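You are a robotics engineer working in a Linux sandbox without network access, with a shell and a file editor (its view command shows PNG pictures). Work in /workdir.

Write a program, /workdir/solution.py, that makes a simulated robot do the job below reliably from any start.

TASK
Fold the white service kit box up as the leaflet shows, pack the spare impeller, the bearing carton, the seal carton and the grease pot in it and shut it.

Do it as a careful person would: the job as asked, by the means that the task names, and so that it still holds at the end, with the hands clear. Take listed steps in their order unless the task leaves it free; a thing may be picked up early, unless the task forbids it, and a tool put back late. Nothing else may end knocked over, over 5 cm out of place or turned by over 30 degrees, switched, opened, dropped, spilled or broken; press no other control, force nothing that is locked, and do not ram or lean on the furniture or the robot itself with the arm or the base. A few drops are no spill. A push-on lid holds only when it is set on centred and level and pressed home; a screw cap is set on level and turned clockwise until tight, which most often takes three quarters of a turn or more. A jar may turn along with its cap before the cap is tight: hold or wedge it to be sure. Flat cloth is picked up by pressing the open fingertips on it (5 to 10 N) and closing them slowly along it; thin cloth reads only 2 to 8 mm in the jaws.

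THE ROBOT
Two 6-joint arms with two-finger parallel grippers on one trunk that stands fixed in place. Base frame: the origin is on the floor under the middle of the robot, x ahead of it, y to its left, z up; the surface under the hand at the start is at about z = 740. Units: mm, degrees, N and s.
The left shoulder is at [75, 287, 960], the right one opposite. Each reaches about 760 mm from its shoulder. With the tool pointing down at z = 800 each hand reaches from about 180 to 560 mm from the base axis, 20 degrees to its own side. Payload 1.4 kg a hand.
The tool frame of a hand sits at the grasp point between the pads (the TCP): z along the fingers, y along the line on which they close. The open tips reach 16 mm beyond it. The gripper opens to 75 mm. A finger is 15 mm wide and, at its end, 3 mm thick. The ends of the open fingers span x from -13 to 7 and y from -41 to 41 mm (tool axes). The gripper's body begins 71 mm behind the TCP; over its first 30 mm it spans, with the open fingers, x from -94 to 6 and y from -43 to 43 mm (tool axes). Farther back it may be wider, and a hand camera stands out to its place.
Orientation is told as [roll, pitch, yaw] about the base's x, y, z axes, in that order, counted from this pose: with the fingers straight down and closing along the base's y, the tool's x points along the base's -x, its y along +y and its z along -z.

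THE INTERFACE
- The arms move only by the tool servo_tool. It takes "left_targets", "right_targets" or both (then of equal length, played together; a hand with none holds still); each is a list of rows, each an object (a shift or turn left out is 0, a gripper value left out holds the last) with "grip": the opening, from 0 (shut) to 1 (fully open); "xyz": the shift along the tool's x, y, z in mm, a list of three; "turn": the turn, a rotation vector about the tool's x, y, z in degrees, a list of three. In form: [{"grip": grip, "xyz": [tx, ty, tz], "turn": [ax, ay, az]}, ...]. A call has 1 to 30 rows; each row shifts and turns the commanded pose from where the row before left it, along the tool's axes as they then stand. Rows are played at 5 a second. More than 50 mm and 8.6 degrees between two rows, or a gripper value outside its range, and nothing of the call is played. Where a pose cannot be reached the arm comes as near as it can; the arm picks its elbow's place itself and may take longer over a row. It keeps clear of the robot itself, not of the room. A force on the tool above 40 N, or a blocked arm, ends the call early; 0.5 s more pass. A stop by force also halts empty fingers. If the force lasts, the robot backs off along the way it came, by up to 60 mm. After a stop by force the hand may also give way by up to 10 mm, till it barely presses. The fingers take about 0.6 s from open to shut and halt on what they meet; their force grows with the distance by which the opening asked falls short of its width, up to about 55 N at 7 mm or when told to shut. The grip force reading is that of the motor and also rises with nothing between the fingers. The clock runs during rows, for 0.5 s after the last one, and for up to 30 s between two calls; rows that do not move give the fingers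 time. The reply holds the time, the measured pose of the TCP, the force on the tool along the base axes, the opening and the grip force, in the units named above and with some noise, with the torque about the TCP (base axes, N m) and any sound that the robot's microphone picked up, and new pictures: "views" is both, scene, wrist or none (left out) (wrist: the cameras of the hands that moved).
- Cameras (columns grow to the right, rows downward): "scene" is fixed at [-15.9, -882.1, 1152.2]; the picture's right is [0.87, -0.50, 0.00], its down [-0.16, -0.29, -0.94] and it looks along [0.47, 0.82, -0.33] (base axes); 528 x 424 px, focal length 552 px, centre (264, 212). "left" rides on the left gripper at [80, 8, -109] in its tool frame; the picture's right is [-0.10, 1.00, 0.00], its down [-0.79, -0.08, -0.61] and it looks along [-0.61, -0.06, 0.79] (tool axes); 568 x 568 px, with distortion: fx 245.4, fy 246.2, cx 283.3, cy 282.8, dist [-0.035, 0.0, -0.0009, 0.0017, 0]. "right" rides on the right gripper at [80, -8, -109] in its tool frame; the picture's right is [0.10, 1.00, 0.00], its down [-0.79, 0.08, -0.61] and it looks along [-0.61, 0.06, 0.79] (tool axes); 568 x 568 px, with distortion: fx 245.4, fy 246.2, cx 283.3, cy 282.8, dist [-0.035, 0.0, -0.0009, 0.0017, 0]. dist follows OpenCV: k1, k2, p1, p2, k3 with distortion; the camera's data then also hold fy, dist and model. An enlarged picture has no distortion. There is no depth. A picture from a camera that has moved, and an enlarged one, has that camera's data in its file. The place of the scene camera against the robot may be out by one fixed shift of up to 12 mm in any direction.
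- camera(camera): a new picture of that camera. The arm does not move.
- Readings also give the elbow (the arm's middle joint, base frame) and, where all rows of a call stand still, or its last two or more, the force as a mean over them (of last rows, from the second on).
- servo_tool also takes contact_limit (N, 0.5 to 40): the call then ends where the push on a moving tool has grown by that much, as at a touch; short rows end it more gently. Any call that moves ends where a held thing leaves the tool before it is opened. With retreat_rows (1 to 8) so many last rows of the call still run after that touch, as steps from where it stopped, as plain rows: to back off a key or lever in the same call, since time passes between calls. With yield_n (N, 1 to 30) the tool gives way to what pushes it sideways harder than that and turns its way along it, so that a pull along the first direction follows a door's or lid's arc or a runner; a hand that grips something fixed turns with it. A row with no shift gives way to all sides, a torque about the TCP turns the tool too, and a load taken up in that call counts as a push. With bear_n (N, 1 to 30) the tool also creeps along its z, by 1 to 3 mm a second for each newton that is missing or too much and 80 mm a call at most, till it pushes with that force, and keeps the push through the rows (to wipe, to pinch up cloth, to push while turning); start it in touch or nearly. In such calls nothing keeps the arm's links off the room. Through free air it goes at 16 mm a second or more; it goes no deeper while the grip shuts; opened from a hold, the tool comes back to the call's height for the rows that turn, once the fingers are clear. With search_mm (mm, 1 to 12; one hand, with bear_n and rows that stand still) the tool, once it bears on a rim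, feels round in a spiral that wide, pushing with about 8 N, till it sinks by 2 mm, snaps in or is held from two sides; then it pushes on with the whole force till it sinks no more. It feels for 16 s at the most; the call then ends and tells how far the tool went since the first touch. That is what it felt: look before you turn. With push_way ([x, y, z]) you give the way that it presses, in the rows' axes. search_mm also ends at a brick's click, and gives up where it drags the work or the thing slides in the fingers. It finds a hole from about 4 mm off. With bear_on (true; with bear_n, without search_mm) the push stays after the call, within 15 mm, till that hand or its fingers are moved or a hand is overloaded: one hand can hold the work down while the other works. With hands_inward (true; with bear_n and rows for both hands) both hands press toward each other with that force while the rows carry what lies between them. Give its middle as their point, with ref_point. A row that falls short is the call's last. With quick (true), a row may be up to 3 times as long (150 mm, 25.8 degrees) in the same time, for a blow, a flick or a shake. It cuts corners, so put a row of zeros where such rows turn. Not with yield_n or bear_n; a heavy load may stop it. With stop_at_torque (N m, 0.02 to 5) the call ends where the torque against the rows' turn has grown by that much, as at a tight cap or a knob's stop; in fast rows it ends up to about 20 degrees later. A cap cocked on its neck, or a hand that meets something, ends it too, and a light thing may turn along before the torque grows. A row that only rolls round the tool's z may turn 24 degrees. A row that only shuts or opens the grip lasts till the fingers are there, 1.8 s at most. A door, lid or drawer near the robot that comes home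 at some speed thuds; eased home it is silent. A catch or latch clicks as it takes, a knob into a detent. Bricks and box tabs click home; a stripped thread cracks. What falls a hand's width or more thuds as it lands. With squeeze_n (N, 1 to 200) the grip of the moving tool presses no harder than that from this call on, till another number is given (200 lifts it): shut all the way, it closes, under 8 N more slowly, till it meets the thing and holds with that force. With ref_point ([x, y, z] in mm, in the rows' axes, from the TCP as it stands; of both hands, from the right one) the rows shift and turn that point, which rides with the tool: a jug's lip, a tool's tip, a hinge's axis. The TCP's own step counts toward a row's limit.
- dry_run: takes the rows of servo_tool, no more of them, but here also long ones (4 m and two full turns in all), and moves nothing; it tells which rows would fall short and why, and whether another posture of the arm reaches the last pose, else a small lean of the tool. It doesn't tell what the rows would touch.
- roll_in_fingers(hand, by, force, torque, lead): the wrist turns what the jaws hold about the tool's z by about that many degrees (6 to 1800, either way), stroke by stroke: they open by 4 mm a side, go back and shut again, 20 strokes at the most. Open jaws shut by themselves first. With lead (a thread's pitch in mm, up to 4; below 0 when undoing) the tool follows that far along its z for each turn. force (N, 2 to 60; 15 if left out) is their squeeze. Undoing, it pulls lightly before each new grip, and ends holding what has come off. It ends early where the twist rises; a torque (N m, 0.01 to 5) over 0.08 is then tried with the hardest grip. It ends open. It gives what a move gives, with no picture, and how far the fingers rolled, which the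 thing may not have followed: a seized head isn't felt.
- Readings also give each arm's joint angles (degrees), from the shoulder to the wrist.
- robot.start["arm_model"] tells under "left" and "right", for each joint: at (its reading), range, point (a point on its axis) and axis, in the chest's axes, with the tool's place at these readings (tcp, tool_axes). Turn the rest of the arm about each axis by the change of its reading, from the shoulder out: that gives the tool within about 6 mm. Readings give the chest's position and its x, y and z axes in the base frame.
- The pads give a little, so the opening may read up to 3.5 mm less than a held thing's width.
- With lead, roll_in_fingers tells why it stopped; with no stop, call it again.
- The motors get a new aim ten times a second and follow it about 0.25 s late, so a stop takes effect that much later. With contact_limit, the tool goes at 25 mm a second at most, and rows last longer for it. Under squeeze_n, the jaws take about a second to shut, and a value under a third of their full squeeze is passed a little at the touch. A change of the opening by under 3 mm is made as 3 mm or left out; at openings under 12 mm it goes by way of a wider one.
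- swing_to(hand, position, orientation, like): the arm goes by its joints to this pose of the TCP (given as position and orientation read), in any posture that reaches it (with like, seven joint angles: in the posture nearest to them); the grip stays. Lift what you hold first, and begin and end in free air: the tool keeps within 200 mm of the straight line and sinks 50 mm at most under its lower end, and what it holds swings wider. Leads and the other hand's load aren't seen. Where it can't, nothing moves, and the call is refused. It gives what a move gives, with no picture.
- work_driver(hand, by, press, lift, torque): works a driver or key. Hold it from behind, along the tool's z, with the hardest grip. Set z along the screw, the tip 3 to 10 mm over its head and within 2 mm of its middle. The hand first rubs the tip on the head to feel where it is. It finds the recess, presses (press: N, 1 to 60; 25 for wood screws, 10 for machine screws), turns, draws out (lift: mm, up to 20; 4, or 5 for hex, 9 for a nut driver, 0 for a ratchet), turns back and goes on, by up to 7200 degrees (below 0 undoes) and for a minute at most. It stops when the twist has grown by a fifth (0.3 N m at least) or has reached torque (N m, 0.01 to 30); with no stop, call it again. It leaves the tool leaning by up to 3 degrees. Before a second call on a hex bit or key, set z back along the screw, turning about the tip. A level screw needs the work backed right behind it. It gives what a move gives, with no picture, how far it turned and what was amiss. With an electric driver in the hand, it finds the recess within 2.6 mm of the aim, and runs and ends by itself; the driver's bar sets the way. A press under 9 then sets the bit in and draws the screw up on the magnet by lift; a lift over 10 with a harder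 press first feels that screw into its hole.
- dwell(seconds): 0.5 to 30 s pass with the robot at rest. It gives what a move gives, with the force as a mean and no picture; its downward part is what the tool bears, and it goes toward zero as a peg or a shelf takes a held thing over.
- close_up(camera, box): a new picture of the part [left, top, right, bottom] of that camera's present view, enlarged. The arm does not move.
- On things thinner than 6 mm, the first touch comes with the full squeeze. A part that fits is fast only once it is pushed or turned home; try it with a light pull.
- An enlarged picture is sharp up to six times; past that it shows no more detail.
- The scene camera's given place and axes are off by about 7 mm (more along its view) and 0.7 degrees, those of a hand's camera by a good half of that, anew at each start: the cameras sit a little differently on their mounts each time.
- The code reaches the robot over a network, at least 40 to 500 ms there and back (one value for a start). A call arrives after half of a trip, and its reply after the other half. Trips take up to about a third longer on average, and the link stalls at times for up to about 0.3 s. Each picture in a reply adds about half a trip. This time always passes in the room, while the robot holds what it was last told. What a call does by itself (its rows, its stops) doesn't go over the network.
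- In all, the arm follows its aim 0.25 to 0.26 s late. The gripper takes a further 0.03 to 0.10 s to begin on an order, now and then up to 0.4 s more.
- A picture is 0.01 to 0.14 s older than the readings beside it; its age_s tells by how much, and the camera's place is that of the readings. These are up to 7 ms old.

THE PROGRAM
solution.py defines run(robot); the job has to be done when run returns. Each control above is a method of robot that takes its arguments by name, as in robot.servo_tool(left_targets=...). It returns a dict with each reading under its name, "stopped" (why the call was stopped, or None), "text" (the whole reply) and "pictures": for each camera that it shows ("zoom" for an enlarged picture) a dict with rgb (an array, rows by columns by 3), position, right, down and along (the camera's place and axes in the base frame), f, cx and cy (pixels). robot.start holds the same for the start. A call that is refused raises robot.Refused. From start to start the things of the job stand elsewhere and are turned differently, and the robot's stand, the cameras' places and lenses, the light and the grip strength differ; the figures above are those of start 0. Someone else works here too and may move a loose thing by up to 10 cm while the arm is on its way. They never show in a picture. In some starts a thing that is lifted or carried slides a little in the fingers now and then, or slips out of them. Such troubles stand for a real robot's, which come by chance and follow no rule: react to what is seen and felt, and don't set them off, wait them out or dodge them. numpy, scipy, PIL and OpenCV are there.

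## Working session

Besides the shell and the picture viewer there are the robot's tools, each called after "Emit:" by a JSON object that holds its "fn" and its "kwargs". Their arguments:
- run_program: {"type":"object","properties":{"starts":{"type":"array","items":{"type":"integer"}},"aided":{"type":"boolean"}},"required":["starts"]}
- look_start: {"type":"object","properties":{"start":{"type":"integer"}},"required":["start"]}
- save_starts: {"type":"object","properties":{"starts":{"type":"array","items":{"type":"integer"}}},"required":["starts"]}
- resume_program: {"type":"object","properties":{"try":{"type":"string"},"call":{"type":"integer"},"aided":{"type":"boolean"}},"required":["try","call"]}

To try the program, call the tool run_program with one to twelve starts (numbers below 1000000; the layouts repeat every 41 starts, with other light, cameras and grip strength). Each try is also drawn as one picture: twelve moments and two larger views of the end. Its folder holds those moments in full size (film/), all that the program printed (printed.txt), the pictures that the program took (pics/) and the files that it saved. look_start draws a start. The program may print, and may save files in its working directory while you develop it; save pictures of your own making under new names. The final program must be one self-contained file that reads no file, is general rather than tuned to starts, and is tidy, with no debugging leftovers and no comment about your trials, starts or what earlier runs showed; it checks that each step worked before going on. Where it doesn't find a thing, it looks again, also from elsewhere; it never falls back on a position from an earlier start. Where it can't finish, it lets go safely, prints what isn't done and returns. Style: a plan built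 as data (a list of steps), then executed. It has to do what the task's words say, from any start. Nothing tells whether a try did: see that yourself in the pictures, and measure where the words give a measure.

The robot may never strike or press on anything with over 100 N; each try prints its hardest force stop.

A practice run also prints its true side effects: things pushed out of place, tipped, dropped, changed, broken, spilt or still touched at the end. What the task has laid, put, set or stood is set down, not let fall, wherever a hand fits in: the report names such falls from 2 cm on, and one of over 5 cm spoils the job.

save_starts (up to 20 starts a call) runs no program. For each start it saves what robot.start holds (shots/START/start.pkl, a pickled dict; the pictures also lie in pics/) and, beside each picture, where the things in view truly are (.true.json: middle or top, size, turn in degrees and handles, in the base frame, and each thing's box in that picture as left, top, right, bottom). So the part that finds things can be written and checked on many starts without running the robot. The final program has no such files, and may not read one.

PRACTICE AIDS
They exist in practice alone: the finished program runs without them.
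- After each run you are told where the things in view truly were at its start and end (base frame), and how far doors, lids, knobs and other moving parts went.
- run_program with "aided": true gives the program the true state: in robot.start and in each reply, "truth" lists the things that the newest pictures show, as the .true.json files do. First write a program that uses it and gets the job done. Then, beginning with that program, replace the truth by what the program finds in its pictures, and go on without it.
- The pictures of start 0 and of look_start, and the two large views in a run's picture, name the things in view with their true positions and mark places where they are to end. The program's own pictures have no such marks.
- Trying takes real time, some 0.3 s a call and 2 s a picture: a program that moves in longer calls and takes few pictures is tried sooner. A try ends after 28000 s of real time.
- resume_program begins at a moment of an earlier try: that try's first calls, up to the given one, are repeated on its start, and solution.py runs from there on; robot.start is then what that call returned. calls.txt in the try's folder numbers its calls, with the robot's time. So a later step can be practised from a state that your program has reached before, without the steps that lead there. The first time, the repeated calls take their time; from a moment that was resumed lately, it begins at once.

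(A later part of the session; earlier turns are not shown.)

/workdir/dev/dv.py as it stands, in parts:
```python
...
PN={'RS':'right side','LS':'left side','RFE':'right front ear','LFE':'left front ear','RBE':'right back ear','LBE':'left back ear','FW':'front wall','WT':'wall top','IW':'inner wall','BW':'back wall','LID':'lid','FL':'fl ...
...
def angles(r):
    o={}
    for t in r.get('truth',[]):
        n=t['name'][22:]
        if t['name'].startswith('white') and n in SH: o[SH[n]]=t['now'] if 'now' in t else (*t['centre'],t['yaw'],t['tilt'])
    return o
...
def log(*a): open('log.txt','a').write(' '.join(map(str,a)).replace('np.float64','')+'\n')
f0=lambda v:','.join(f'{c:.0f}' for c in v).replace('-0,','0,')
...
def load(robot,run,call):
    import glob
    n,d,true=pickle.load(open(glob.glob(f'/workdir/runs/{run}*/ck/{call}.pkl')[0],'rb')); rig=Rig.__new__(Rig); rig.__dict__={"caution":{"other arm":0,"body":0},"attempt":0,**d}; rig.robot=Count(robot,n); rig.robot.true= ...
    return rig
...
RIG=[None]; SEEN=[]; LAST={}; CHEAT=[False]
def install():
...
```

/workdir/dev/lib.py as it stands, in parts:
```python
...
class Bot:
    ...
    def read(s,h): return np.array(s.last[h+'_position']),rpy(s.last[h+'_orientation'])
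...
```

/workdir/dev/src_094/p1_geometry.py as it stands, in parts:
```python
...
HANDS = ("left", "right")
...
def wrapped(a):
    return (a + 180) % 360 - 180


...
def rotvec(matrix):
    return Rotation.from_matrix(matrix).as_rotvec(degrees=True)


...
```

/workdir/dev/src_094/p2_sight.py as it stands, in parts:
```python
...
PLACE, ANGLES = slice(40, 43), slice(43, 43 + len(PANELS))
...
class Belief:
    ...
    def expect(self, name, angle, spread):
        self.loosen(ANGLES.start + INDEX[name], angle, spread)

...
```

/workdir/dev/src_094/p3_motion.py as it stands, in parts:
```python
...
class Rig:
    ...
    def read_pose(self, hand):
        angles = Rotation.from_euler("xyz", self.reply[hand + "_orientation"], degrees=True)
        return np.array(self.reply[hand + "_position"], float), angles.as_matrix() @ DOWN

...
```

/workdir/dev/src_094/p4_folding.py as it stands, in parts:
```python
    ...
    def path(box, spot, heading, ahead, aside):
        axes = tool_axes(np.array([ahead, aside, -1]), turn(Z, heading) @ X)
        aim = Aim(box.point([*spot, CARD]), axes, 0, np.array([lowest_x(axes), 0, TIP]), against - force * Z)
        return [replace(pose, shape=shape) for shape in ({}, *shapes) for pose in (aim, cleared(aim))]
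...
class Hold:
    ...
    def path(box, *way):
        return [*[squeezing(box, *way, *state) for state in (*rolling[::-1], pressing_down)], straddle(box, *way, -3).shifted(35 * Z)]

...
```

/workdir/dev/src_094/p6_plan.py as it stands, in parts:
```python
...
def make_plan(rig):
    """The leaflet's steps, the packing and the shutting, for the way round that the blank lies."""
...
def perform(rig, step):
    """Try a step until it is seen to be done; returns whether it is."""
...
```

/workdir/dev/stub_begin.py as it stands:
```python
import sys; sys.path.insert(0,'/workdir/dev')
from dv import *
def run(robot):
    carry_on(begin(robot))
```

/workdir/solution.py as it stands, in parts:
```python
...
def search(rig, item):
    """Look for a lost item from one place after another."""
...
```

View /workdir/runs/094_start71/film.png

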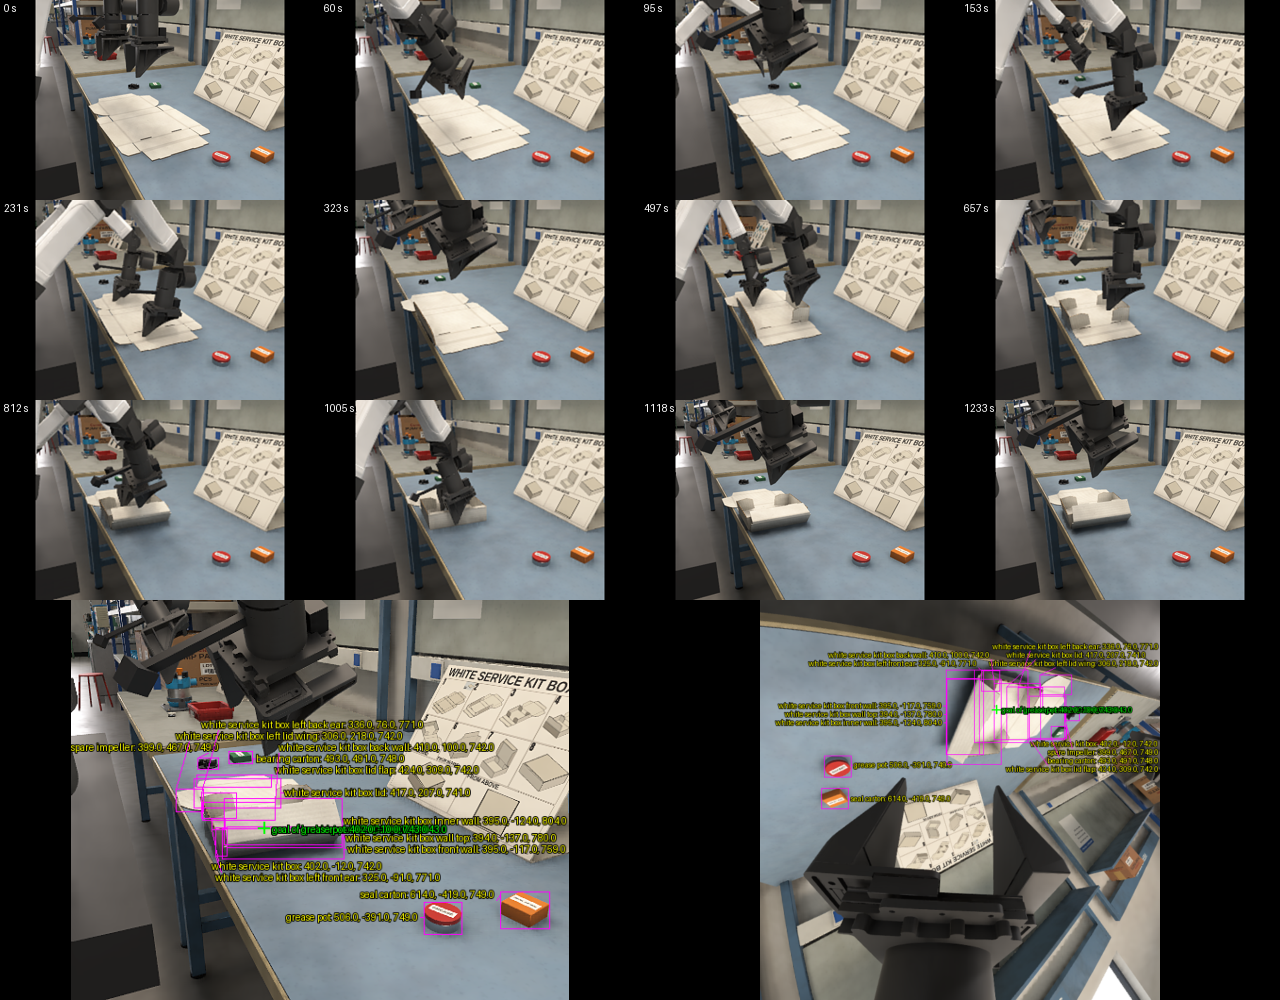

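```bash
cd /workdir; cat src/p6_plan.py; cat dev/dv.py
```

```text
# --------------------------------------------------------------------------- the plan

@dataclass
class Step:
    """One piece of the job, tried until it is seen to be done."""
    name: str
    action: callable
    arguments: tuple
    stance: tuple               # where the box had best lie for it: x, y, yaw
    likely: dict                # the creases that it moves, and where they should come to rest (None: as they are)
    done: callable
    tries: int = 6
    afresh: tuple = ()          # earlier steps that are gone over again when it fails


def at_least(*bounds, leeway=0):
    """A check that creases, given as pairs of name and angle, have reached these angles, less the leeway for each try made."""
    return lambda rig: all(rig.box.angle(name) >= angle - leeway * min(rig.attempt, 3) for name, angle in bounds)


def lid_is_home(rig):
    """The back wall stands, the lid lies level with the rim or lower, and the flap doesn't stick out."""
    back, lid, flap = (rig.box.angle(name) for name in ("back wall", "lid", "flap"))
    return back >= 84 and back + lid >= 177 and flap >= 35


def make_plan(rig):
    """The leaflet's steps, the packing and the shutting, for the way round that the blank lies."""
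    lid_on_right = cosd(rig.box.place[2]) < 0
    near, far = ("right", "left") if lid_on_right else ("left", "right")

    def stance(x, y, yaw=180, inland=75):
        x = max(x, rig.bench.edge + inland)
        return (x, y, yaw) if lid_on_right else (x, -y, 180 - yaw)

    def fold(side, place):
        ears = {side.replace("side", ear): -4 for ear in ("front ear", "back ear")}
        return Step(f"fold the {side} up", fold_over, (side, 149), place, {side: 85, **ears}, at_least((side, 81), leeway=2))

    near_side, far_side = near + " side", far + " side"
    close, roomy, middle, turned = stance(364, 30, inland=48), stance(420, 35, inland=125), stance(385, 25, inland=60), stance(415, -20, 160)
    _, place = find_stance(imagined(rig, rig.box.folded({near_side: 10})), fold(near_side, roomy))
    roomy = roomy if place is None else tuple(place)
    plan = [Step(f"lift the {near_side}", lift_edge, (near_side,), roomy, {near_side: 9}, at_least((near_side, 6.5)), tries=12),
            fold(near_side, roomy),
            Step(f"lift the {far_side}", tip_up, (far_side, 42), close, {far_side: 18}, at_least((far_side, 6.5))),
            fold(far_side, close)]
    for end, side in product(("front", "back"), (far, near)):
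        ear = f"{side} {end} ear"
        plan.append(Step(f"fold the {ear} in", twist_ear, (ear,), middle, {ear: 92, side + " side": 85}, at_least((ear, 86), leeway=3)))
    plan += [
        Step("lift the front wall", raise_edge, ("front wall", 50, "inner wall", 7), middle,
             {"front wall": 22, "wall top": 2, "inner wall": 2}, at_least(("front wall", 8))),
        Step("roll the front wall into its slots", roll_front, (), middle,
             {"front wall": 90, "wall top": 81, "inner wall": 98, near_side: 89, far_side: 89}, at_least(("front wall", 84))),
        Step("lift the back wall", tip_up, ("back wall", 58), turned, {"back wall": 22, "lid": 0}, at_least(("back wall", 12))),
        Step("fold the back wall up", swing_lid, (), turned, {"back wall": 48, "lid": 42}, at_least(("back wall", 36), ("lid", 25), leeway=2))]
    giving, last = {"back wall": None, "lid": None}, stance(382, 20, 184)
    for wing, place in ((far + " wing", stance(400, -12, 134)), (near + " wing", stance(408, -5, 150))):
        plan.append(Step(f"fold the {wing} in", twist_wing, (wing,), place, {wing: 89, "flap": None, **giving}, at_least((wing, 83), leeway=4)))
    plan.append(Step("fold the flap in", twist_flap, (), stance(390, 45, 208), {"flap": 55, **giving}, at_least(("flap", 46), leeway=2)))
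    shut = Step("shut the lid", shut_lid, (), last, {"back wall": 89, "lid": 90, "flap": 84}, lid_is_home, afresh=tuple(plan[-3:]))
    plan.append(Step("set the tray square", take_stance, (shut,), None, {}, partial(ready_for, shut)))
    for item in rig.items:
        plan.append(Step(f"pack the {item.name}", pack, (item,), None, {}, lambda rig, item=item: packed(item), tries=9))
    return plan + [shut]


def box_room(rig, place, likely={}):
    """How far the box at a place keeps from the leaflet and, with its raised parts, from the robot's platform."""
    corners = Box(place, rig.box.angles).folded({name: angle for name, angle in likely.items() if angle is not None}).corners()
    points = np.r_[corners, (corners + np.roll(corners, 1, 0)) / 2]
    return min(rig.bench.leaflet_room(points).min(), points[points[:, 2] > TABLE + 25, 0].min(initial=np.inf) - PLATFORM)


def way_is_free(rig, change):
    least = min(box_room(rig, rig.box.place) - 2, 6)
    return all(box_room(rig, rig.box.place + change * share) > least for share in np.linspace(0.15, 1.05, 7))


def imagined(rig, box):
    """A double of the rig for thinking steps through with the box like this."""
    double = copy(rig)
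    double.belief, double.rehearsing = deepcopy(rig.belief), True
    double.belief.x[PLACE], double.belief.x[ANGLES] = box.place, box.angles
    return double


def margin_at(rig, place, step):
    """The least margin that a step would have with the box at that place."""
    try:
        step.action(imagined(rig, Box(place, rig.box.angles)), *step.arguments)
    except Rehearsed as rehearsed:
        return min(rehearsed.args[0], (box_room(rig, place) - 8) / 3, (box_room(rig, place, step.likely) - 8) / 3)
    except OutOfReach:
        return -np.inf


STANCE_SPREAD = np.array([12, 35, 7.0])     # x, y and yaw: how far the box may lie from a stance
AMPLE = 3.0                                 # a margin that allows for the box lying a little off


def off_stance(rig, place):
    return abs(change_to(rig.box, place) / STANCE_SPREAD).max()


def find_stance(rig, step):
    """The margin and the place, as near to a step's stance as can be, at which the box has room and the arms can do it."""
    if off_stance(rig, step.stance) < 1 and (margin := margin_at(rig, rig.box.place, step)) > AMPLE - 2:
        return margin, rig.box.place
    offsets = sorted(grid(range(-5, 6), range(-4, 5), range(-4, 5)).reshape(-1, 3), key=norm)
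    places = (place for place in step.stance + offsets * STANCE_SPREAD
              if place[0] > rig.bench.edge + 42 and min(box_room(rig, place), box_room(rig, place, step.likely)) > 8)
    best = -np.inf, None
    for k, place in enumerate(sorted(islice(places, 200), key=lambda place: not way_is_free(rig, change_to(rig.box, place)))):
        best = max(best, (margin_at(rig, place, step), place), key=lambda entry: entry[0])
        if best[0] > max(AMPLE - k / 15, rig.spare):
            break
    return best


def lies_well(rig, step, margin, goal, moves):
    """Whether the box is near enough to the goal found for a step; the more moves it has had, the less is asked."""
    off = off_stance(rig, goal)
    return off < 0.25 or (off < 0.8 + 0.3 * moves and margin_at(rig, rig.box.place, step) > min(margin, AMPLE) - 2 - moves)


def ready_for(step, rig):
    margin, goal = find_stance(rig, step)
    return goal is not None and lies_well(rig, step, margin, goal, 2 * rig.attempt)


def make_room(rig, places):
    """Set aside the items that the box would come near at any of these places."""
    spot_items(rig, look_round(rig))
    for item in rig.items:
        if item.place is None:
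            search(rig, item)
        if item.inside is None and min(Box(place, rig.box.angles).distances(item.place[None]).min() for place in places) < 75:
            set_aside(rig, item, places)


def move_box(rig, goal):
    """Bring the box toward a goal: in one go if it can be, else as far as the leaflet and the arms allow."""
    start, change = rig.box.place, change_to(rig.box, goal)
    make_room(rig, [start + change * share for share in np.linspace(0, 1, 6)])
    for part in ((1, 1, 1), (0.5, 0.5, 0.5), (1, 1, 0), (0, 0, 1), (0, 1, 0), (1, 0, 0), (0.25, 0.25, 0.25)):
        if abs(change * part / STANCE_SPREAD).max() > 0.25 and way_is_free(rig, change * part):
            for action in (carry, drag)[:1 + (rig.box.angle("back wall") < 5 and rig.box.angle("front wall") < 5)]:
                with suppress(OutOfReach):
                    return action(rig, start + change * part)
    raise Trouble("the box can't be moved to where it is needed")


def take_stance(rig, step):
    """Move the box until the step can be done where it lies."""
    margin, goal = find_stance(rig, step)
    if goal is None:
        raise Trouble("there is no place for the box at which that can be done")
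    for moves in range(6):
        if lies_well(rig, step, margin, goal, moves):
            return
        move_box(rig, goal)
        inspect(rig, dict.fromkeys(("back wall", "lid") if rig.box.angle("back wall") > 10 else ()))


def let_go(rig):
    """After trouble: take the load off the hands, set down what is held, open and draw back."""
    working = [hand for hand in HANDS if norm(rig.aim[hand].tcp - watch_post(hand).tcp) > 25]
    if working:
        with suppress(Trouble):
            rig.move({hand: [rig.here(hand)] for hand in working})
    for hand, held in list(rig.held.items()):
        with suppress(Trouble):
            if rig.opening(hand) > held.opening - 15:
                rig.travel(hand, held.shifted(40 * Z))
                set_down(rig, hand, held.p, atand(-held.axes[0, 1], held.axes[1, 1]), np.degrees(np.arcsin(-held.axes[2, 0])))
        if rig.held.pop(hand, None):
            held.item.lose()
    for hand in sorted(working, key=lambda hand: -rig.where(hand)[2]):
        loose = replace(rig.here(hand), opening=min(rig.opening(hand) + 14, FULL_OPENING), bite=0)
        escapes = [[loose.backed(25), loose.backed(45).shifted(15 * Z)], [loose.backed(12), loose.backed(12).shifted(45 * Z)],
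                   [loose.shifted(15 * Z), loose.shifted(20 * Z + 40 * unit(watch_post(hand).p - loose.p))]]
        rooms = [min(rig.margins(hand, aims, rig.box)[limit].min() for limit in ("joints", "body", "leaflet")) for aims in escapes]
        with suppress(Trouble):
            rig.go(hand, loose, rest=2, squeeze_n=200)
            rig.go(hand, *escapes[np.argmax(np.minimum(rooms, -2))])


def went_well(rig, step, action, *arguments):
    """Do a part of a step; at any trouble, tell of it and let go."""
    try:
        action(rig, *arguments)
    except Trouble as trouble:
        print(f"{step.name}: {trouble}")
        let_go(rig)
        return False
    return True


def try_once(rig, step):
    """Bring the box to where a step can be done, do the step and look at what came of it."""
    if not step.stance or went_well(rig, step, take_stance, step):
        went_well(rig, step, step.action, *step.arguments)
    if not any(went_well(rig, step, inspect, step.likely) for _ in range(3)):
        raise Trouble("the box is lost from sight")


def perform(rig, step):
    """Try a step until it is seen to be done; returns whether it is."""
    rig.caution = dict.fromkeys(rig.caution, 0)
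    for rig.attempt in range(step.tries):
        if step.done(rig):
            return True
        for part in (*step.afresh * (rig.attempt % 2), step):
            try_once(rig, part)
    return step.done(rig)


def run(robot):
    rig, to_do = Rig(robot), None
    try:
        survey(rig)
        to_do = make_plan(rig)
        while to_do and perform(rig, to_do[0]):
            to_do.pop(0)
    except Exception as trouble:
        print("Giving up:", trouble)
        with suppress(Exception):
            let_go(rig)
    if to_do is None:
        print("Not done: the box is not folded, packed or shut.")
    elif to_do:
        print("Not done:", ", ".join(step.name for step in to_do))
    else:
        print("The box is folded, packed and shut.")
"""development helpers: counting robot, checkpoints, truth printing, overlays"""
import sys,pickle,os,time,traceback; sys.path.insert(0,'/workdir/dev')
from core import *
import core
np.set_printoptions(precision=1,suppress=True,linewidth=170)
SH={'':'box','right side':'RS','left side':'LS','right front ear':'RFE','left front ear':'LFE','right back ear':'RBE','left back ear':'LBE','front wall':'FW','wall top':'WT','inner wall':'IW','back wall':'BW','lid':'LID','lid flap':'FL','right lid wing':'RW','left lid wing':'LW'}
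PN={'RS':'right side','LS':'left side','RFE':'right front ear','LFE':'left front ear','RBE':'right back ear','LBE':'left back ear','FW':'front wall','WT':'wall top','IW':'inner wall','BW':'back wall','LID':'lid','FL':'flap','RW':'right wing','LW':'left wing'}
AB={v:k for k,v in PN.items()}
def angles(r):
    o={}
    for t in r.get('truth',[]):
        n=t['name'][22:]
        if t['name'].startswith('white') and n in SH: o[SH[n]]=t['now'] if 'now' in t else (*t['centre'],t['yaw'],t['tilt'])
    return o
def things(r): return {i.name:(*t['centre'],t['yaw'],t['tilt']) for t in r.get('truth',[]) for i in KIT if t['name'].endswith(i.name) and not t['name'].startswith('goal') and 'centre' in t}
def log(*a): open('log.txt','a').write(' '.join(map(str,a)).replace('np.float64','')+'\n')
f0=lambda v:','.join(f'{c:.0f}' for c in v).replace('-0,','0,')
class Count:
    def __init__(s,robot,n=0): s._r=robot; s.n=n; s.start=robot.start; s.Refused=robot.Refused; s.last=robot.start; s.true=angles(robot.start); s.things=things(robot.start)
    def __getattr__(s,k):
        f=getattr(s._r,k)
        def g(**kw):
            s.n+=1; r=f(**kw); s.last=r
            s.true.update(angles(r)); s.things.update(things(r))
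            if r.get('stopped') or (k=='servo_tool' and 'short' in r['text']): log('ODD',s.n,r.get('stopped'),[l for l in r['text'].split('\n') if 'short' in l])
            snd=re.findall('heard:.*',r.get('text',''))
            if snd: log('SOUND',s.n,snd)
            return r
        return g
def small(v):
    v=copy(v); v.rgb=None if v.rgb is None else v.rgb.astype(np.uint8); v.masks={}; v.__dict__.pop('red',None); v.__dict__.pop('bright',None); return v
def big(v): v.rgb=v.rgb.astype(np.float32); return v
def save(rig,name):
    d={k:v for k,v in rig.__dict__.items() if k!='robot'}; d['reply']={k:v for k,v in rig.reply.items() if k!='pictures'}
    d['first']={k:small(v) for k,v in rig.first.items()}
    for v in d['first'].values(): v.rgb=v.arms=None
    os.makedirs('ck',exist_ok=True); pickle.dump((rig.robot.n,d,rig.robot.true),open(f'ck/{rig.robot.n}.pkl','wb'))
def load(robot,run,call):
    import glob
    n,d,true=pickle.load(open(glob.glob(f'/workdir/runs/{run}*/ck/{call}.pkl')[0],'rb')); rig=Rig.__new__(Rig); rig.__dict__={"caution":{"other arm":0,"body":0},"attempt":0,**d}; rig.robot=Count(robot,n); rig.robot.true={**true,**rig.robot.true}
    return rig
def snap(rig,c=(0,0,30),half=60):
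    u=rig.first['scene'].project(rig.box.point(c)); x0=np.clip(u[0]-half*1.245,0,528-2.49*half); y0=np.clip(u[1]-half,0,424-2*half)
    rig.robot.close_up(camera='scene',box=[int(x0),int(y0),int(x0+2.49*half),int(y0+2*half)])
def overlay(view,name):
    im=cv2.resize(np.clip(view.rgb[...,::-1],0,255).astype(np.uint8),None,fx=1.25,fy=1.25)
    if hasattr(view,'marks'):
        for u,g in zip(view.project(view.marks[0]),view.marks[1]): cv2.circle(im,tuple(int(c*1.25+.6) for c in u),1,(0,200,0) if g else (0,0,255),-1)
    if name: os.makedirs('fit',exist_ok=True); cv2.imwrite(f'fit/{name}.jpg',im)
    return im
RIG=[None]; SEEN=[]; LAST={}; CHEAT=[False]
def install():
  _see=Belief.see_box
  def see(self,view,unsure=()):
    b=deepcopy(self); r=_see(self,view,unsure); SEEN[:]=SEEN[-3:]+[(b,view,r)]
    if not unsure and RIG[0]: overlay(view,f'{RIG[0].robot.n:04d}_{view.source[0]}_{int(100*(r or 0))}')
    return r
  Belief.see_box=see
  _play=Rig.play
  def play(self,poses,rows_per_call,*pa,**o):
    try: _play(self,poses,rows_per_call,*pa,**o)
    finally:
        B=self.box; s=f'{self.robot.n} {sys._getframe(3 if sys._getframe(2).f_code.co_name=="go" else 2).f_code.co_name[:9]}'
        for h in poses:
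            a=self.aim[h]; p,R=self.pose(h)
            s+=f' {h[0]}@{f0(B.local(self.where(h)))} e{f0(B.axes.T@(self.where(h)-a.p))} r{f0(B.axes.T@rotvec(R@a.axes.T))} F{f0(B.axes.T@self.felt(h))} w{self.opening(h):.0f}/{self.reply[h+"_finger_force"]:.0f}'
        for k,v in angles(self.robot.last).items():
            if k=='box':
                if k not in LAST or max(abs(np.subtract(v,LAST[k])))>1.5: s+=f' box{f0(v)}'; LAST[k]=v
            elif abs(v-LAST.get(k,0))>1.2: s+=f' {k}={v:.0f}'; LAST[k]=v
        for k,v in things(self.robot.last).items():
            if k in LAST and max(abs(np.subtract(v,LAST[k])))>3: s+=f' {k[:3]}{f0(v)}'
            LAST[k]=v
        log(s)
  Rig.play=play
  def look(self,hand):
    SEEN.clear()
    try: _look(self,hand)
    finally:
      if (SEEN[0][2] or 1)<.5:
        log('LOOK',self.robot.n,*[f'{s or 0:.2f}' for _,_,s in SEEN]); os.makedirs('obs',exist_ok=True)
        for k,(b,v,s) in enumerate(SEEN): pickle.dump((b,[small(v)],b.box,[],dict(self.robot.true)),open(f'obs/look{k}_{self.robot.n:04d}.pkl','wb'))
  _look=Rig.look; Rig.look=look
  _cp=Rig.choose_pair; _ch=Rig.choose
  def rnd(r): return re.sub(r'(\d\.\d)\d+',r'\1',str(r))
  def cp(self,*a): r=_cp(self,*a); self.rehearsing or log('  pair',rnd(r)); return r
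  def ch(self,*a): r=_ch(self,*a); self.rehearsing or log('  choose',rnd(r)); return r
  Rig.choose_pair=cp; Rig.choose=ch
  _fb=core.fit_box
  def fb(belief,views,before,unsure):
    rig=RIG[0]; os.makedirs('obs',exist_ok=True); pickle.dump((belief,[small(v) for v in views],before,unsure,dict(rig.robot.true)),open(f'obs/{rig.robot.n:04d}.pkl','wb'))
    r=_fb(belief,views,before,unsure); rig.share=r[0]; return r
  core.fit_box=fb
  _in=core.inspect
  def ins(rig,likely):
    try: _in(rig,likely)
    finally:
        B=rig.box; T=rig.robot.true; o=[]; bad=False
        for k,v in sorted(T.items()):
            if k=='box': o.append('@'+f0((v[0],v[1],v[3]))+' d'+f0(change_to(Box((v[0],v[1],v[3]),B.angles),B.place))+(f' tilt{v[4]}' if v[4] else '')); continue
            b=B.angle(PN[k])
            if PN[k] in likely or abs(b-v)>4: o.append(f'{k}={v:.0f}'+(f'/{b:.0f}' if abs(b-v)>2 else ''))
            if CHEAT[0] and abs(b-v)>5: rig.belief.expect(PN[k],v,1)
        if 'box' not in T or not rig.robot.last.get('truth'): o=['@'+f0(B.place)]+[f'{AB[k]}~{B.angle(k):.0f}' for k in likely]
        log('SEEN',rig.robot.n,f't{rig.reply["time"]:.0f} s{getattr(rig,"share",0):.2f}',*o)
    save(rig,'')
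  core.inspect=ins
  _pf=core.perform
  def pf(rig,step): log('STEP',rig.robot.n,step.name); return _pf(rig,step)
  core.perform=pf
  _si=core.sight_item
  def si(rig,hand,item):
    r=_si(rig,hand,item); t=rig.robot.things.get(item.name)
    log('ITEM',rig.robot.n,item.name[:4],hand[0],'none' if r is None else f'off{r:.0f}',item.place is not None and '@'+f0(item.place),t and item.place is not None and f'd{f0(item.place[:2]-t[:2])} y{(item.yaw-t[3]+45)%90-45:.0f} tilt{t[4]}'); return r
  core.sight_item=si
  _fi=core.fit_item
  def fi(view,item):
    os.makedirs('obs',exist_ok=True); pickle.dump((small(view),item,RIG[0].robot.things.get(item.name)),open(f'obs/item{RIG[0].robot.n:04d}.pkl','wb')); return _fi(view,item)
  core.fit_item=fi
  core.print=lambda *a: log('SAYS',RIG[0].robot.n,*a)
def begin(robot):
    install(); rig=RIG[0]=Rig(Count(robot)); survey(rig); T=rig.robot.things; b=rig.robot.true.get('box')
    log('SURVEY',rig.robot.n,f't{rig.reply["time"]:.0f}',int(rig.bench.edge),f0(rig.bench.leaflet),b and 'd'+f0(change_to(Box((b[0],b[1],b[3]),rig.box.angles),rig.box.place)),*[i.name[:3]+('-' if i.place is None else f0(i.place[:2]-T[i.name][:2]) if i.name in T else '?') for i in rig.items])
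    save(rig,''); return rig
def resume(robot,run,call):
    install(); rig=RIG[0]=load(robot,run,call); return rig
def carry_on(rig,first=0,last=99):
    plan=core.make_plan(rig)
    try:
        for k,st in enumerate(plan):
            if first<=k<=last and not core.perform(rig,st): log('FAILED',k,st.name); return False
    except Exception: log('CRASH',traceback.format_exc()); return False
    log('END',rig.robot.n,rig.reply['time']); return True
def filming(rig,fn,where,half=40):
    old=Rig.play
    def p(self,poses,*a,**k):
        old(self,poses,*a,**k)
        if fn in (sys._getframe(3).f_code.co_name,sys._getframe(2).f_code.co_name): snap(self,where(self),half)
    Rig.play=p
```

```bash
cd /workdir; cat > dev/sides.py <<'E'
import re,glob,sys
for d in sorted(glob.glob('runs/09[01]_start*')+glob.glob('runs/089_start*')+[x for a in sys.argv[1:] for x in glob.glob(f'runs/{a}_start*')]):
    try: L=open(d+'/log.txt').read().split('\n')
    except: continue
    step='';o=[];mx=0;cur={}
    for l in L:
        if l.startswith('STEP'):
            step=' '.join(l.split()[2:])
            if step.startswith('roll'): o.append(f"| at roll LS={cur.get('LS')} RS={cur.get('RS')} LFE={cur.get('LFE')} RFE={cur.get('RFE')}")
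        for k,v in re.findall(r'\b(LS|RS|LFE|RFE|FW)=(-?\d+)',l):
            cur[k]=int(v)
            if k in('LS','RS') and 'side up' in step and step.split()[2][0].upper()==k[0]: mx=max(mx,int(v))
        if l.startswith('SEEN') and 'side up' in step and mx>100:
            k=step.split()[2][0].upper()+'S'; m=re.search(k+r'=(\S+)',l); o.append(f'{k}:{mx}>{m and m[1]}'); mx=0
        if l.startswith('SOUND') and 'click' in l and step.startswith('roll'): o.append('click')
    print(d[5:],*o)
E
python3 dev/sides.py; cp dev/stub_begin.py solution.py
```

```text
089_start26
090_start40 RS:142>85 LS:145>86 | at roll LS=78 RS=86 LFE=90 RFE=91 click
090_start41 RS:140>84 LS:142>85 | at roll LS=85 RS=84 LFE=85 RFE=90 click
090_start43 LS:141>84 RS:141>84 | at roll LS=84 RS=84 LFE=90 RFE=90 click
090_start44 RS:140>84 LS:145>86 | at roll LS=87 RS=84 LFE=86 RFE=90 click
090_start45 LS:134>80 RS:137>81 | at roll LS=80 RS=82 LFE=89 RFE=89 click
090_start46 RS:142>86 LS:142>86 | at roll LS=86 RS=86 LFE=84 RFE=92 click
090_start47 RS:141>84 LS:148>92 | at roll LS=87 RS=85 LFE=90 RFE=90 click
090_start48 RS:145>86 LS:142>85 | at roll LS=85 RS=87 LFE=84 RFE=90 click
090_start49 RS:142>84 LS:144>86 | at roll LS=87 RS=85 LFE=90 RFE=91 click
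090_start51 RS:140>84 LS:143>86 | at roll LS=86 RS=84 LFE=91 RFE=91 click
090_start75 RS:140>83 LS:142>85 | at roll LS=86 RS=84 LFE=84 RFE=91 click
090_start78 RS:142>84 LS:141>84 | at roll LS=84 RS=85 LFE=85 RFE=91 click
091_start52 RS:142>85 LS:146>87 | at roll LS=87 RS=85 LFE=90 RFE=90 click
091_start53 RS:145>87 LS:145>87 | at roll LS=87 RS=86 LFE=91 RFE=91 click
091_start54 RS:138>82 LS:135>80 | at roll LS=81 RS=83 LFE=84 RFE=91 click
091_start55 RS:138>82 LS:141>84 | at roll LS=85 RS=82 LFE=86 RFE=91 click
091_start56 RS:145>86 LS:138>82 | at roll LS=82 RS=87 LFE=88 RFE=91 click
091_start57 RS:142>86 LS:144>86 | at roll LS=86 RS=86 LFE=91 RFE=91 click
091_start58 RS:142>86 LS:143>86 | at roll LS=87 RS=86 LFE=90 RFE=90 click
091_start59 RS:142>85 LS:143>86 | at roll LS=86 RS=86 LFE=91 RFE=91 click
091_start60 RS:137>81 LS:141>83 | at roll LS=83 RS=82 LFE=90 RFE=91
091_start61 RS:142>85 LS:142>84 | at roll LS=85 RS=86 LFE=90 RFE=91 click
091_start62 RS:140>83 LS:142>85 | at roll LS=86 RS=84 LFE=82 RFE=91 click
091_start63 RS:137>81 LS:140>83 | at roll LS=84 RS=82 LFE=90 RFE=91
```

Emit:
{"fn": "run_program", "kwargs": {"starts": [71], "aided": true}}

```text
start 71: the program ran to its end; ended at 1480 s after 687 calls; force stops 0; side effects: none; picture: runs/095_start71/film.png
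truly, at the start (base frame, mm): white service kit box middle [425.0, -117.0, 741.0], turned 5.0 degrees; spare impeller middle [514.0, 319.0, 749.0], turned 44.0 degrees; white service kit box inside top [425.0, -115.0, 743.0], turned 5.0 degrees; bearing carton middle [613.0, 284.0, 748.0], turned 80.0 degrees; seal carton middle [614.0, -419.0, 749.0], turned -77.0 degrees; grease pot middle [506.0, -391.0, 749.0], turned -65.0 degrees; white service kit box left lid wing middle [295.0, 96.0, 741.0], turned to 0.0 degrees (shut 90.0, open 0.0); white service kit box left front ear middle [312.0, -239.0, 741.0], turned to -0.0 degrees (shut 90.0, open 0.0); white service kit box left side middle [303.0, -127.0, 741.0], turned to 0.0 degrees (shut 90.0, open 0.0); white service kit box lid middle [407.0, 102.0, 741.0], turned to 0.0 degrees (shut 90.0, open 0.0); white service kit box front wall middle [434.0, -229.0, 741.0], turned to -0.0 degrees (shut 90.0, open 0.0); white service kit box wall top middle [436.0, -258.0, 741.0], turned to -0.0 degrees (shut 90.0, open 0.0); white service kit box left back ear middle [294.0, -15.0, 741.0], turned to 0.0 degrees (shut 90.0, open 0.0); white service kit box lid flap middle [399.0, 204.0, 741.0], turned to 0.0 degrees (shut 90.0, open 0.0); white service kit box inner wall middle [438.0, -286.0, 741.0], turned to -0.0 degrees (shut 90.0, open 0.0); white service kit box back wall middle [416.0, -5.0, 741.0], turned to -0.0 degrees (shut 90.0, open 0.0)
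truly, at the end (base frame, mm): white service kit box middle [399.0, -43.0, 741.0], turned -12.0 degrees; white service kit box wall top middle [382.0, -125.0, 793.0], turned to 82.0 degrees (shut 90.0, open 0.0); white service kit box front wall middle [381.0, -128.0, 767.0], turned to 89.5 degrees (shut 90.0, open 0.0); white service kit box inner wall middle [383.0, -121.0, 768.0], turned to 97.1 degrees (shut 90.0, open 0.0); white service kit box left back ear middle [350.0, 52.0, 767.0], turned to 89.6 degrees (shut 90.0, open 0.0); white service kit box lid middle [401.0, -36.0, 790.0], turned to 94.2 degrees (shut 90.0, open 0.0); white service kit box left side middle [304.0, -23.0, 767.0], turned to 89.6 degrees (shut 90.0, open 0.0); white service kit box left lid wing middle [310.0, -20.0, 770.0], turned to 89.0 degrees (shut 90.0, open 0.0); white service kit box back wall middle [417.0, 43.0, 767.0], turned to 87.6 degrees (shut 90.0, open 0.0); white service kit box right side middle [493.0, -63.0, 767.0], turned to 90.0 degrees (shut 90.0, open 0.0); white service kit box right lid wing middle [490.0, -58.0, 770.0], turned to 88.8 degrees (shut 90.0, open 0.0)
truly, parts that move: white service kit box left lid wing turns from 90 (shut) to 0 (open) degrees: 0 at the start, 0 to 152.9 on the way, 89 at the end; white service kit box left front ear turns from 90 (shut) to 0 (open) degrees: -0 at the start, -7.5 to 154.5 on the way, 89.6 at the end; white service kit box left side turns from 90 (shut) to 0 (open) degrees: 0 at the start, 0 to 138.2 on the way, 89.6 at the end; white service kit box lid turns from 90 (shut) to 0 (open) degrees: 0 at the start, -0.6 to 94.2 on the way, 94.2 at the end; white service kit box front wall turns from 90 (shut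) to 0 (open) degrees: -0 at the start, -0.1 to 91 on the way, 89.5 at the end; white service kit box wall top turns from 90 (shut) to 0 (open) degrees: -0 at the start, -0.2 to 97.8 on the way, 82 at the end; white service kit box left back ear turns from 90 (shut) to 0 (open) degrees: 0 at the start, -7.5 to 155.3 on the way, 89.6 at the end; white service kit box lid flap turns from 90 (shut) to 0 (open) degrees: 0 at the start, -14.4 to 99.8 on the way, 85.6 at the end
```

```bash
cd /workdir; cp dev/core.py solution.py; python3 dev/sides.py 095 | tail -1; dev/rl 095_start71 | cut -c1-170 | head -50; grep -n "STEP" runs/095_start71/log.txt | head -12; awk 'NR>=290 && NR<=400 {printf "%s:%s ", $1, substr($4,1,2)}' runs/094_start71/calls.txt
```

```text
095_start71 LS:138>82 RS:143>86 | at roll LS=82 RS=86 LFE=91 RFE=87 click
SEEN 87 t172 s0.97 @437,-70,0 d-12,1,0
SEEN 275 t591 s0.85 LFE=91 LS=82 @386,-26,-6 d-12,0,0
SEEN 292 t636 s0.78 RBE=91 RS=86 @386,-26,-6 d-12,1,0
SEEN 310 t682 s0.76 LBE=91 LS=82 @386,-25,-6 d-12,0,0
SEEN 340 t737 s0.76 FW=17 IW=0 WT=-0/3 @386,-24,-6 d-12,-1,0
348 r@-16,-204,26 e-1,-1,-0 F1,1,-1 w58/0
349 r@-17,-201,14 e-2,2,-0 F-1,1,-1 w58/0
350 r@-14,-191,15 e1,0,0 F3,3,-1 w58/0
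351 r@-14,-181,38 e1,0,3 F1,3,1 w58/0 IW=2 WT=2 FW=28
352 r@-14,-167,57 e1,1,3 F0,4,-0 w58/0 IW=5 WT=5 FW=38
353 r@-13,-148,73 e2,3,3 F0,3,0 w58/0 IW=7 WT=8 FW=49
354 r@-13,-124,87 e2,7,6 F2,3,0 w58/0 FW=64
355 r@-13,-97,94 e2,10,3 F2,3,1 w58/0 FW=80 RFE=88
356 r@-13,-79,97 e2,8,3 F3,4,0 w58/0 FW=90 RFE=90
357 r@-13,-71,95 e2,6,-0 F1,5,1 w58/0 IW=10 WT=12 RFE=93
358 r@-13,-62,91 e2,5,-0 F1,5,-2 w58/0 IW=13 WT=21 LFE=95 RFE=100
359 r@-13,-52,82 e2,5,-1 F0,4,-3 w58/0 WT=37
360 r@-13,-46,74 e2,4,1 F0,4,-3 w58/0 WT=50 LFE=97
361 r@-16,-56,67 e-1,0,-2 F0,-2,-5 w55/0 WT=56 IW=12 RFE=93
362 r@-16,-60,57 e-1,-3,-2 F-1,-2,-7 w55/1 WT=74 IW=13 FW=86 LFE=93 LS=86 RFE=91
363 r@-16,-61,49 e-1,-5,-0 F1,-1,-10 w55/0 WT=93 FW=84 LFE=90 RFE=89 LS=90 RS=90
364 r@-16,-61,47 e-1,-9,4 F2,4,-12 w55/0 WT=91 IW=19
365 r@-10,-89,13 e5,-2,4 F2,4,-6 w29/3 IW=58 FW=90 WT=98 LFE=91
366 r@-10,-87,13 e5,1,2 F0,1,-2 w9/35 IW=111 WT=69 LFE=90
367 r@-10,-85,13 e5,3,2 F-6,-8,-2 w10/48 IW=112 WT=67
SOUND 368 ['heard: click, click']
368 r@-10,-88,12 e5,0,1 F0,4,-7 w13/9 IW=101 WT=79 LS=89
369 r@-15,-79,67 e0,5,1 F1,2,0 w0/40 IW=100
370 r@-18,-79,53 e-3,5,-1 F0,-1,-21 w0/41 WT=82 IW=97
371 r@-25,-80,94 e3,4,3 F0,0,1 w0/40
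SEEN 376 t806 s0.85 FW=90/92 IW=96 LS=89 RS=89 WT=83/76 @387,-23,-6 d-13,-2,1
SEEN 388 t831 s0.76 WT=83/78 @427,-11,20 d-12,-2,1
SEEN 408 t887 s0.78 BW=23 LID=-1 WT=83/79 @430,-13,20 d-14,-2,-0
SEEN 430 t938 s0.85 BW=48 LID=39 @433,-72,-1 d-12,-1,1
SEEN 442 t967 s0.86 BW=47 LID=38 @411,12,46 d-12,-1,-0
SEEN 464 t1019 s0.88 BW=39 FL=-1 LID=37 RW=90 @411,12,45 d-11,-2,1
SEEN 476 t1044 s0.88 BW=39 LID=36 @418,7,23 d-12,-2,0
SEEN 499 t1103 s0.81 BW=37 FL=-1 LID=30 LW=90 @418,7,24 d-10,0,0
SEEN 511 t1130 s0.81 BW=37 LID=30 @400,-48,-28 d-13,-1,-0
SEEN 533 t1176 s0.80 BW=32 FL=56 LID=30 @401,-47,-29 d-12,-1,0
SEEN 545 t1204 s0.81 BW=32 LID=30 @396,-19,-4 d-11,-1,-0
SEEN 547 t1204 s0.81 @396,-19,-4 d-11,-1,-0
SEEN 566 t1254 s0.81 @395,-21,-4 d-13,-2,-0
SEEN 585 t1295 s0.79 @397,-21,-4 d-11,-1,0
SEEN 604 t1332 s0.78 @397,-21,-4 d-11,-2,-0
SEEN 622 t1365 s0.78 @398,-21,-4 d-13,-2,-0
SEEN 640 t1399 s0.78 @399,-21,-4 d-13,-2,-0
649 l@31,217,112 e2,-3,-2 F2,0,0 w0/40 r@25,-77,49 e0,1,-5 F-2,-1,0 w27/8 LID=34 imp362,10,755,-21,1 bea448,4,754,-6,1 s
657 l@27,111,64 e-3,-4,0 F1,0,2 w0/39 r@24,-79,49 e-1,-1,-5 F1,-1,-2 w27/9 BW=58
SEEN 687 t1468 s0.82 BW=88 FL=86/68 LID=94 @399,-43,-12 d-11,-1,0
16:STEP 43 lift the left side
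76:STEP 107 fold the left side up
111:STEP 148 lift the right side
135:STEP 178 fold the right side up
162:STEP 209 fold the right front ear in
201:STEP 257 fold the left front ear in
217:STEP 275 fold the right back ear in
232:STEP 292 fold the left back ear in
248:STEP 310 lift the front wall
277:STEP 340 roll the front wall into its slots
313:STEP 376 lift the back wall
337:STEP 408 fold the back wall up
290:se 291:cl 292:cl 293:se 294:ca 295:se 296:se 297:se 298:se 299:ca 300:se 301:se 302:se 303:se 304:se 305:se 306:se 307:se 308:se 309:se 310:se 311:se 312:se 313:se 314:se 315:se 316:se 317:se 318:se 319:se 320:cl 321:cl 322:se 323:ca 324:se 325:se 326:se 327:se 328:ca 329:se 330:se 331:se 332:se 333:se 334:se 335:se 336:se 337:se 338:se 339:se 340:se 341:se 342:se 343:se 344:se 345:se 346:se 347:se 348:se 349:se 350:se 351:se 352:se 353:se 354:se 355:se 356:se 357:se 358:se 359:se 360:se 361:se 362:se 363:se 364:se 365:se 366:sw 367:se 368:sw 369:se 370:cl 371:cl 372:se 373:ca 374:se 375:se 376:se 377:se 378:ca 379:se 380:se 381:se 382:se 383:se 384:se 385:se 386:se 387:se 388:se 389:se 390:se 391:se 392:se 393:se 394:se 395:se 396:se 397:se 398:se 399:se 400:se 
```

```bash
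cd /workdir; sed -n '/^class Rig/,/def choose(/p' src/p3_motion.py | head -150
```

```text
class Rig:
    """The robot with what is believed about it: moves are wished in true coordinates."""

    def __init__(self, robot):
        self.robot, self.reply, self.belief = robot, robot.start, Belief()
        self.command, self.wished, self.heading, self.aim, self.grip = {}, {}, {}, {}, {}
        self.bench, self.items = None, deepcopy(KIT)
        self.held = {}          # by hand, the aim at which it took the thing that it holds
        self.rehearsing = False
        self.attempt = 0        # how often the present step has been tried before
        self.heard = ""
        self.caution = {"other arm": 0, "body": 0}      # mm kept in addition from what the robot has refused to come near
        self.adrift = set()     # hands whose commanded pose is known only roughly
        for hand in HANDS:
            self.forget_command(hand)
            self.grip[hand] = FULL_OPENING
        self.first = {}         # the cameras' first views, which tell how each sits and tints
        for camera, picture in robot.start["pictures"].items():
            self.first[camera] = self.view(camera, picture=picture)

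    @property
    def box(self):
        return self.belief.box

    @property
    def spare(self):
        """The least margin with which a way of doing a thing is taken."""
        return -2 - 0.5 * min(self.attempt, 4)

    # readings

    def read_pose(self, hand):
        angles = Rotation.from_euler("xyz", self.reply[hand + "_orientation"], degrees=True)
        return np.array(self.reply[hand + "_position"], float), angles.as_matrix() @ DOWN

    def opening(self, hand):
        return self.reply[hand + "_gripper_width"]

    def felt(self, hand):
        """The force with which the tool pushes on its surroundings."""
        return -np.array(self.reply[hand + "_wrist_force"], float)

    def link_angles(self, hand):
        """The joint readings corrected for flex and backlash."""
        q = joints_for(hand, *self.read_pose(hand))
        links, lead = chain(hand, q), joints_for(hand, *self.command[hand]) - q
        band = friction(links)
        load = weight_torque(links) - (lead - np.clip(lead, -band, band)) * STIFFNESS
        return q + FLEX * load - BACKLASH * np.clip(lead / 0.3, -1, 1)

    def pose(self, hand):
        return self.belief.true_pose(hand, self.link_angles(hand))

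    def where(self, hand, at=None):
        p, axes = self.pose(hand)
        return p + axes @ (self.aim[hand].at if at is None else at)

    def here(self, hand):
        """An aim for the pose that the hand has now, without any force."""
        return Aim(self.where(hand), self.pose(hand)[1], self.opening(hand), self.aim[hand].at, bite=self.aim[hand].bite)

    def capsules(self, hand):
        return self.belief.true_capsules(hand, self.link_angles(hand), self.opening(hand))

    # pictures

    def view(self, camera, window=None, picture=None):
        """A picture, or an enlarged part of one, with its camera's true pose."""
        if picture is None and window is None:
            picture = self.robot.camera(camera=camera)["pictures"][camera]
        elif picture is None:
            picture = self.robot.close_up(camera=camera, box=[int(c) for c in window])["pictures"]["zoom"]
        view = View(picture)
        p, axes = (np.zeros(3), np.eye(3)) if camera == "scene" else self.read_pose(camera)
        q = None if camera == "scene" else self.link_angles(camera)
        view.source = camera, q, (axes.T @ (view.eye - p), axes.T @ view.axes)
        view.eye, view.axes = self.belief.camera(*view.source, self.belief.x)
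        view.table = self.first[camera].table if camera in self.first else view.table_tints()
        view.mark_arms(np.array([self.capsules(hand) for hand in HANDS]))
        return view

    def close_view(self, camera, points, spare):
        """An enlarged picture of these points."""
        lens = copy(self.first[camera])
        lens.eye, lens.axes = self.belief.camera(camera, self.link_angles(camera) if camera in HANDS else None, lens.source[2], self.belief.x)
        return self.view(camera, lens.window(points, spare))

    def look(self, hand):
        """Refine the box's place against a hand; if it isn't made out from there, another camera has to show it in its place."""
        share = self.belief.see_box(self.view(hand))
        if share is not None and share < 0.4:
            views = (self.close_view(camera, self.box.corners(), 20) for camera in (other(hand), "scene"))
            if not any((self.belief.see_box(view) or 0) > 0.45 for view in views):
                raise Trouble("the box is not where it was")

    # commands

    def forget_command(self, hand, command=None):
        """Start afresh from where the hand is; the robot now commands this pose, or else the measured one."""
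        self.command[hand] = command or self.read_pose(hand)
        self.wished[hand], self.heading[hand] = joints_for(hand, *self.command[hand]), np.zeros(6)
        bite = self.aim[hand].bite if hand in self.aim else 0
        p, axes = self.pose(hand)
        self.aim[hand] = Aim(p + axes[:, 2] * TIP, axes, self.opening(hand), bite=bite)

    def posture(self, hand, aim):
        """The link angles for an aim, their chain, and the joint torques that its push takes."""
        q = self.belief.link_angles(hand, aim.tcp, aim.axes)
        links = chain(hand, q)
        return q, links, apply(cross(links[2], aim.p[..., None, :] - links[3]), aim.force) / 1000 + apply(links[2], aim.torque)

    def command_for(self, hand, aim):
        """The pose to command so that the soft, sticky joints bring the tool to the aim."""
        q, links, push = self.posture(hand, aim)
        self.heading[hand] = np.clip(self.heading[hand] + (q - self.wished[hand]) / 0.15, -1, 1)
        self.wished[hand] = q
        lead = friction(links) * self.heading[hand] - RESTING_BIAS + push / STIFFNESS
        q = q - FLEX * (weight_torque(links) - push) + BACKLASH * np.clip(lead / 0.3, -1, 1) + lead
        if joint_room(q) < -6:
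            raise Trouble(f"the {hand} arm can't reach {aim.p.round()}")
        return chain(hand, np.clip(q, LIMITS[:, 0] + 0.3, LIMITS[:, 1] - 0.3))[:2]

    def move(self, paths, step=10.0, swing=4.0, rest=0, rows_per_call=30, **options):
        """Lead hands through lists of aims, with at most `step` mm and `swing` degrees to a row."""
        saved = dict(self.wished), dict(self.heading)
        poses = {hand: [] for hand in paths}
        last = dict(self.aim)
        try:
            for stage in zip(*paths.values()):
                count = 1
                for hand, aim in zip(paths, stage):
                    before = last[hand]
                    count = max(count, norm(aim.tcp - before.tcp) / step, norm(aim.force - before.force) / 4,
                                norm(rotvec(before.axes.T @ aim.axes)) / swing, abs(aim.opening - before.opening) / 25)
                count = int(np.ceil(count - 1e-3))
                for hand, aim in zip(paths, stage):
                    between = [last[hand].toward(aim, k / count) for k in range(1, count + 1)]
                    poses[hand] += [(*self.command_for(hand, a), max(a.opening - a.bite, 0)) for a in between]
                    last[hand] = aim
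        except Trouble:
            self.wished, self.heading = saved
            raise
        self.aim = last
        self.play({hand: path + path[-1:] * rest for hand, path in poses.items()}, rows_per_call, **options)

    def play(self, poses, rows_per_call, persist=False, **options):
        """Send commanded poses as rows; with persist, go on when the card slips from the fingers."""
        rows, stages = {hand: [] for hand in poses}, []
        before = dict(self.command)
        for k, stage in enumerate(zip(*poses.values())):
```

```bash
cd /workdir; cat >> dev/dv.py <<'E'
def transplant(robot,run,call,n=0):
    """a twin run's checkpoint put on another try of the same start; needs aided"""
    install(); rig=RIG[0]=load(robot,run,call)
    import glob; _,d,true=pickle.load(open(glob.glob(f'/workdir/runs/{run}*/ck/{call}.pkl')[0],'rb'))
    now=angles(robot.start); old={h:rig.read_pose(h) for h in HANDS}; rig.reply=robot.start; rig.robot.n=n
    for h in HANDS:
        p,R=rig.read_pose(h); c=rig.command[h]; log('moved',h,f0(p-old[h][0]),f0(rotvec(R@old[h][1].T)))
        rig.command[h]=(c[0]+p-old[h][0],R@old[h][1].T@c[1])
    a,b=true['box'],now['box']; rig.belief.x[PLACE]+=[b[0]-a[0],b[1]-a[1],wrapped(b[3]-a[3])]
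    for k,v in now.items():
        if k!='box': rig.belief.expect(PN[k],v,2)
    log('TRUE',now); return rig
E
cat > solution.py <<'E'
import sys; sys.path.insert(0,'/workdir/dev')
from dv import *
def run(robot):
    rig=transplant(robot,'095_start71',340,321)
    plan=make_plan(rig); plan[9].tries=1
    core.perform(rig,plan[9])
E
```

```text
(no output)
```

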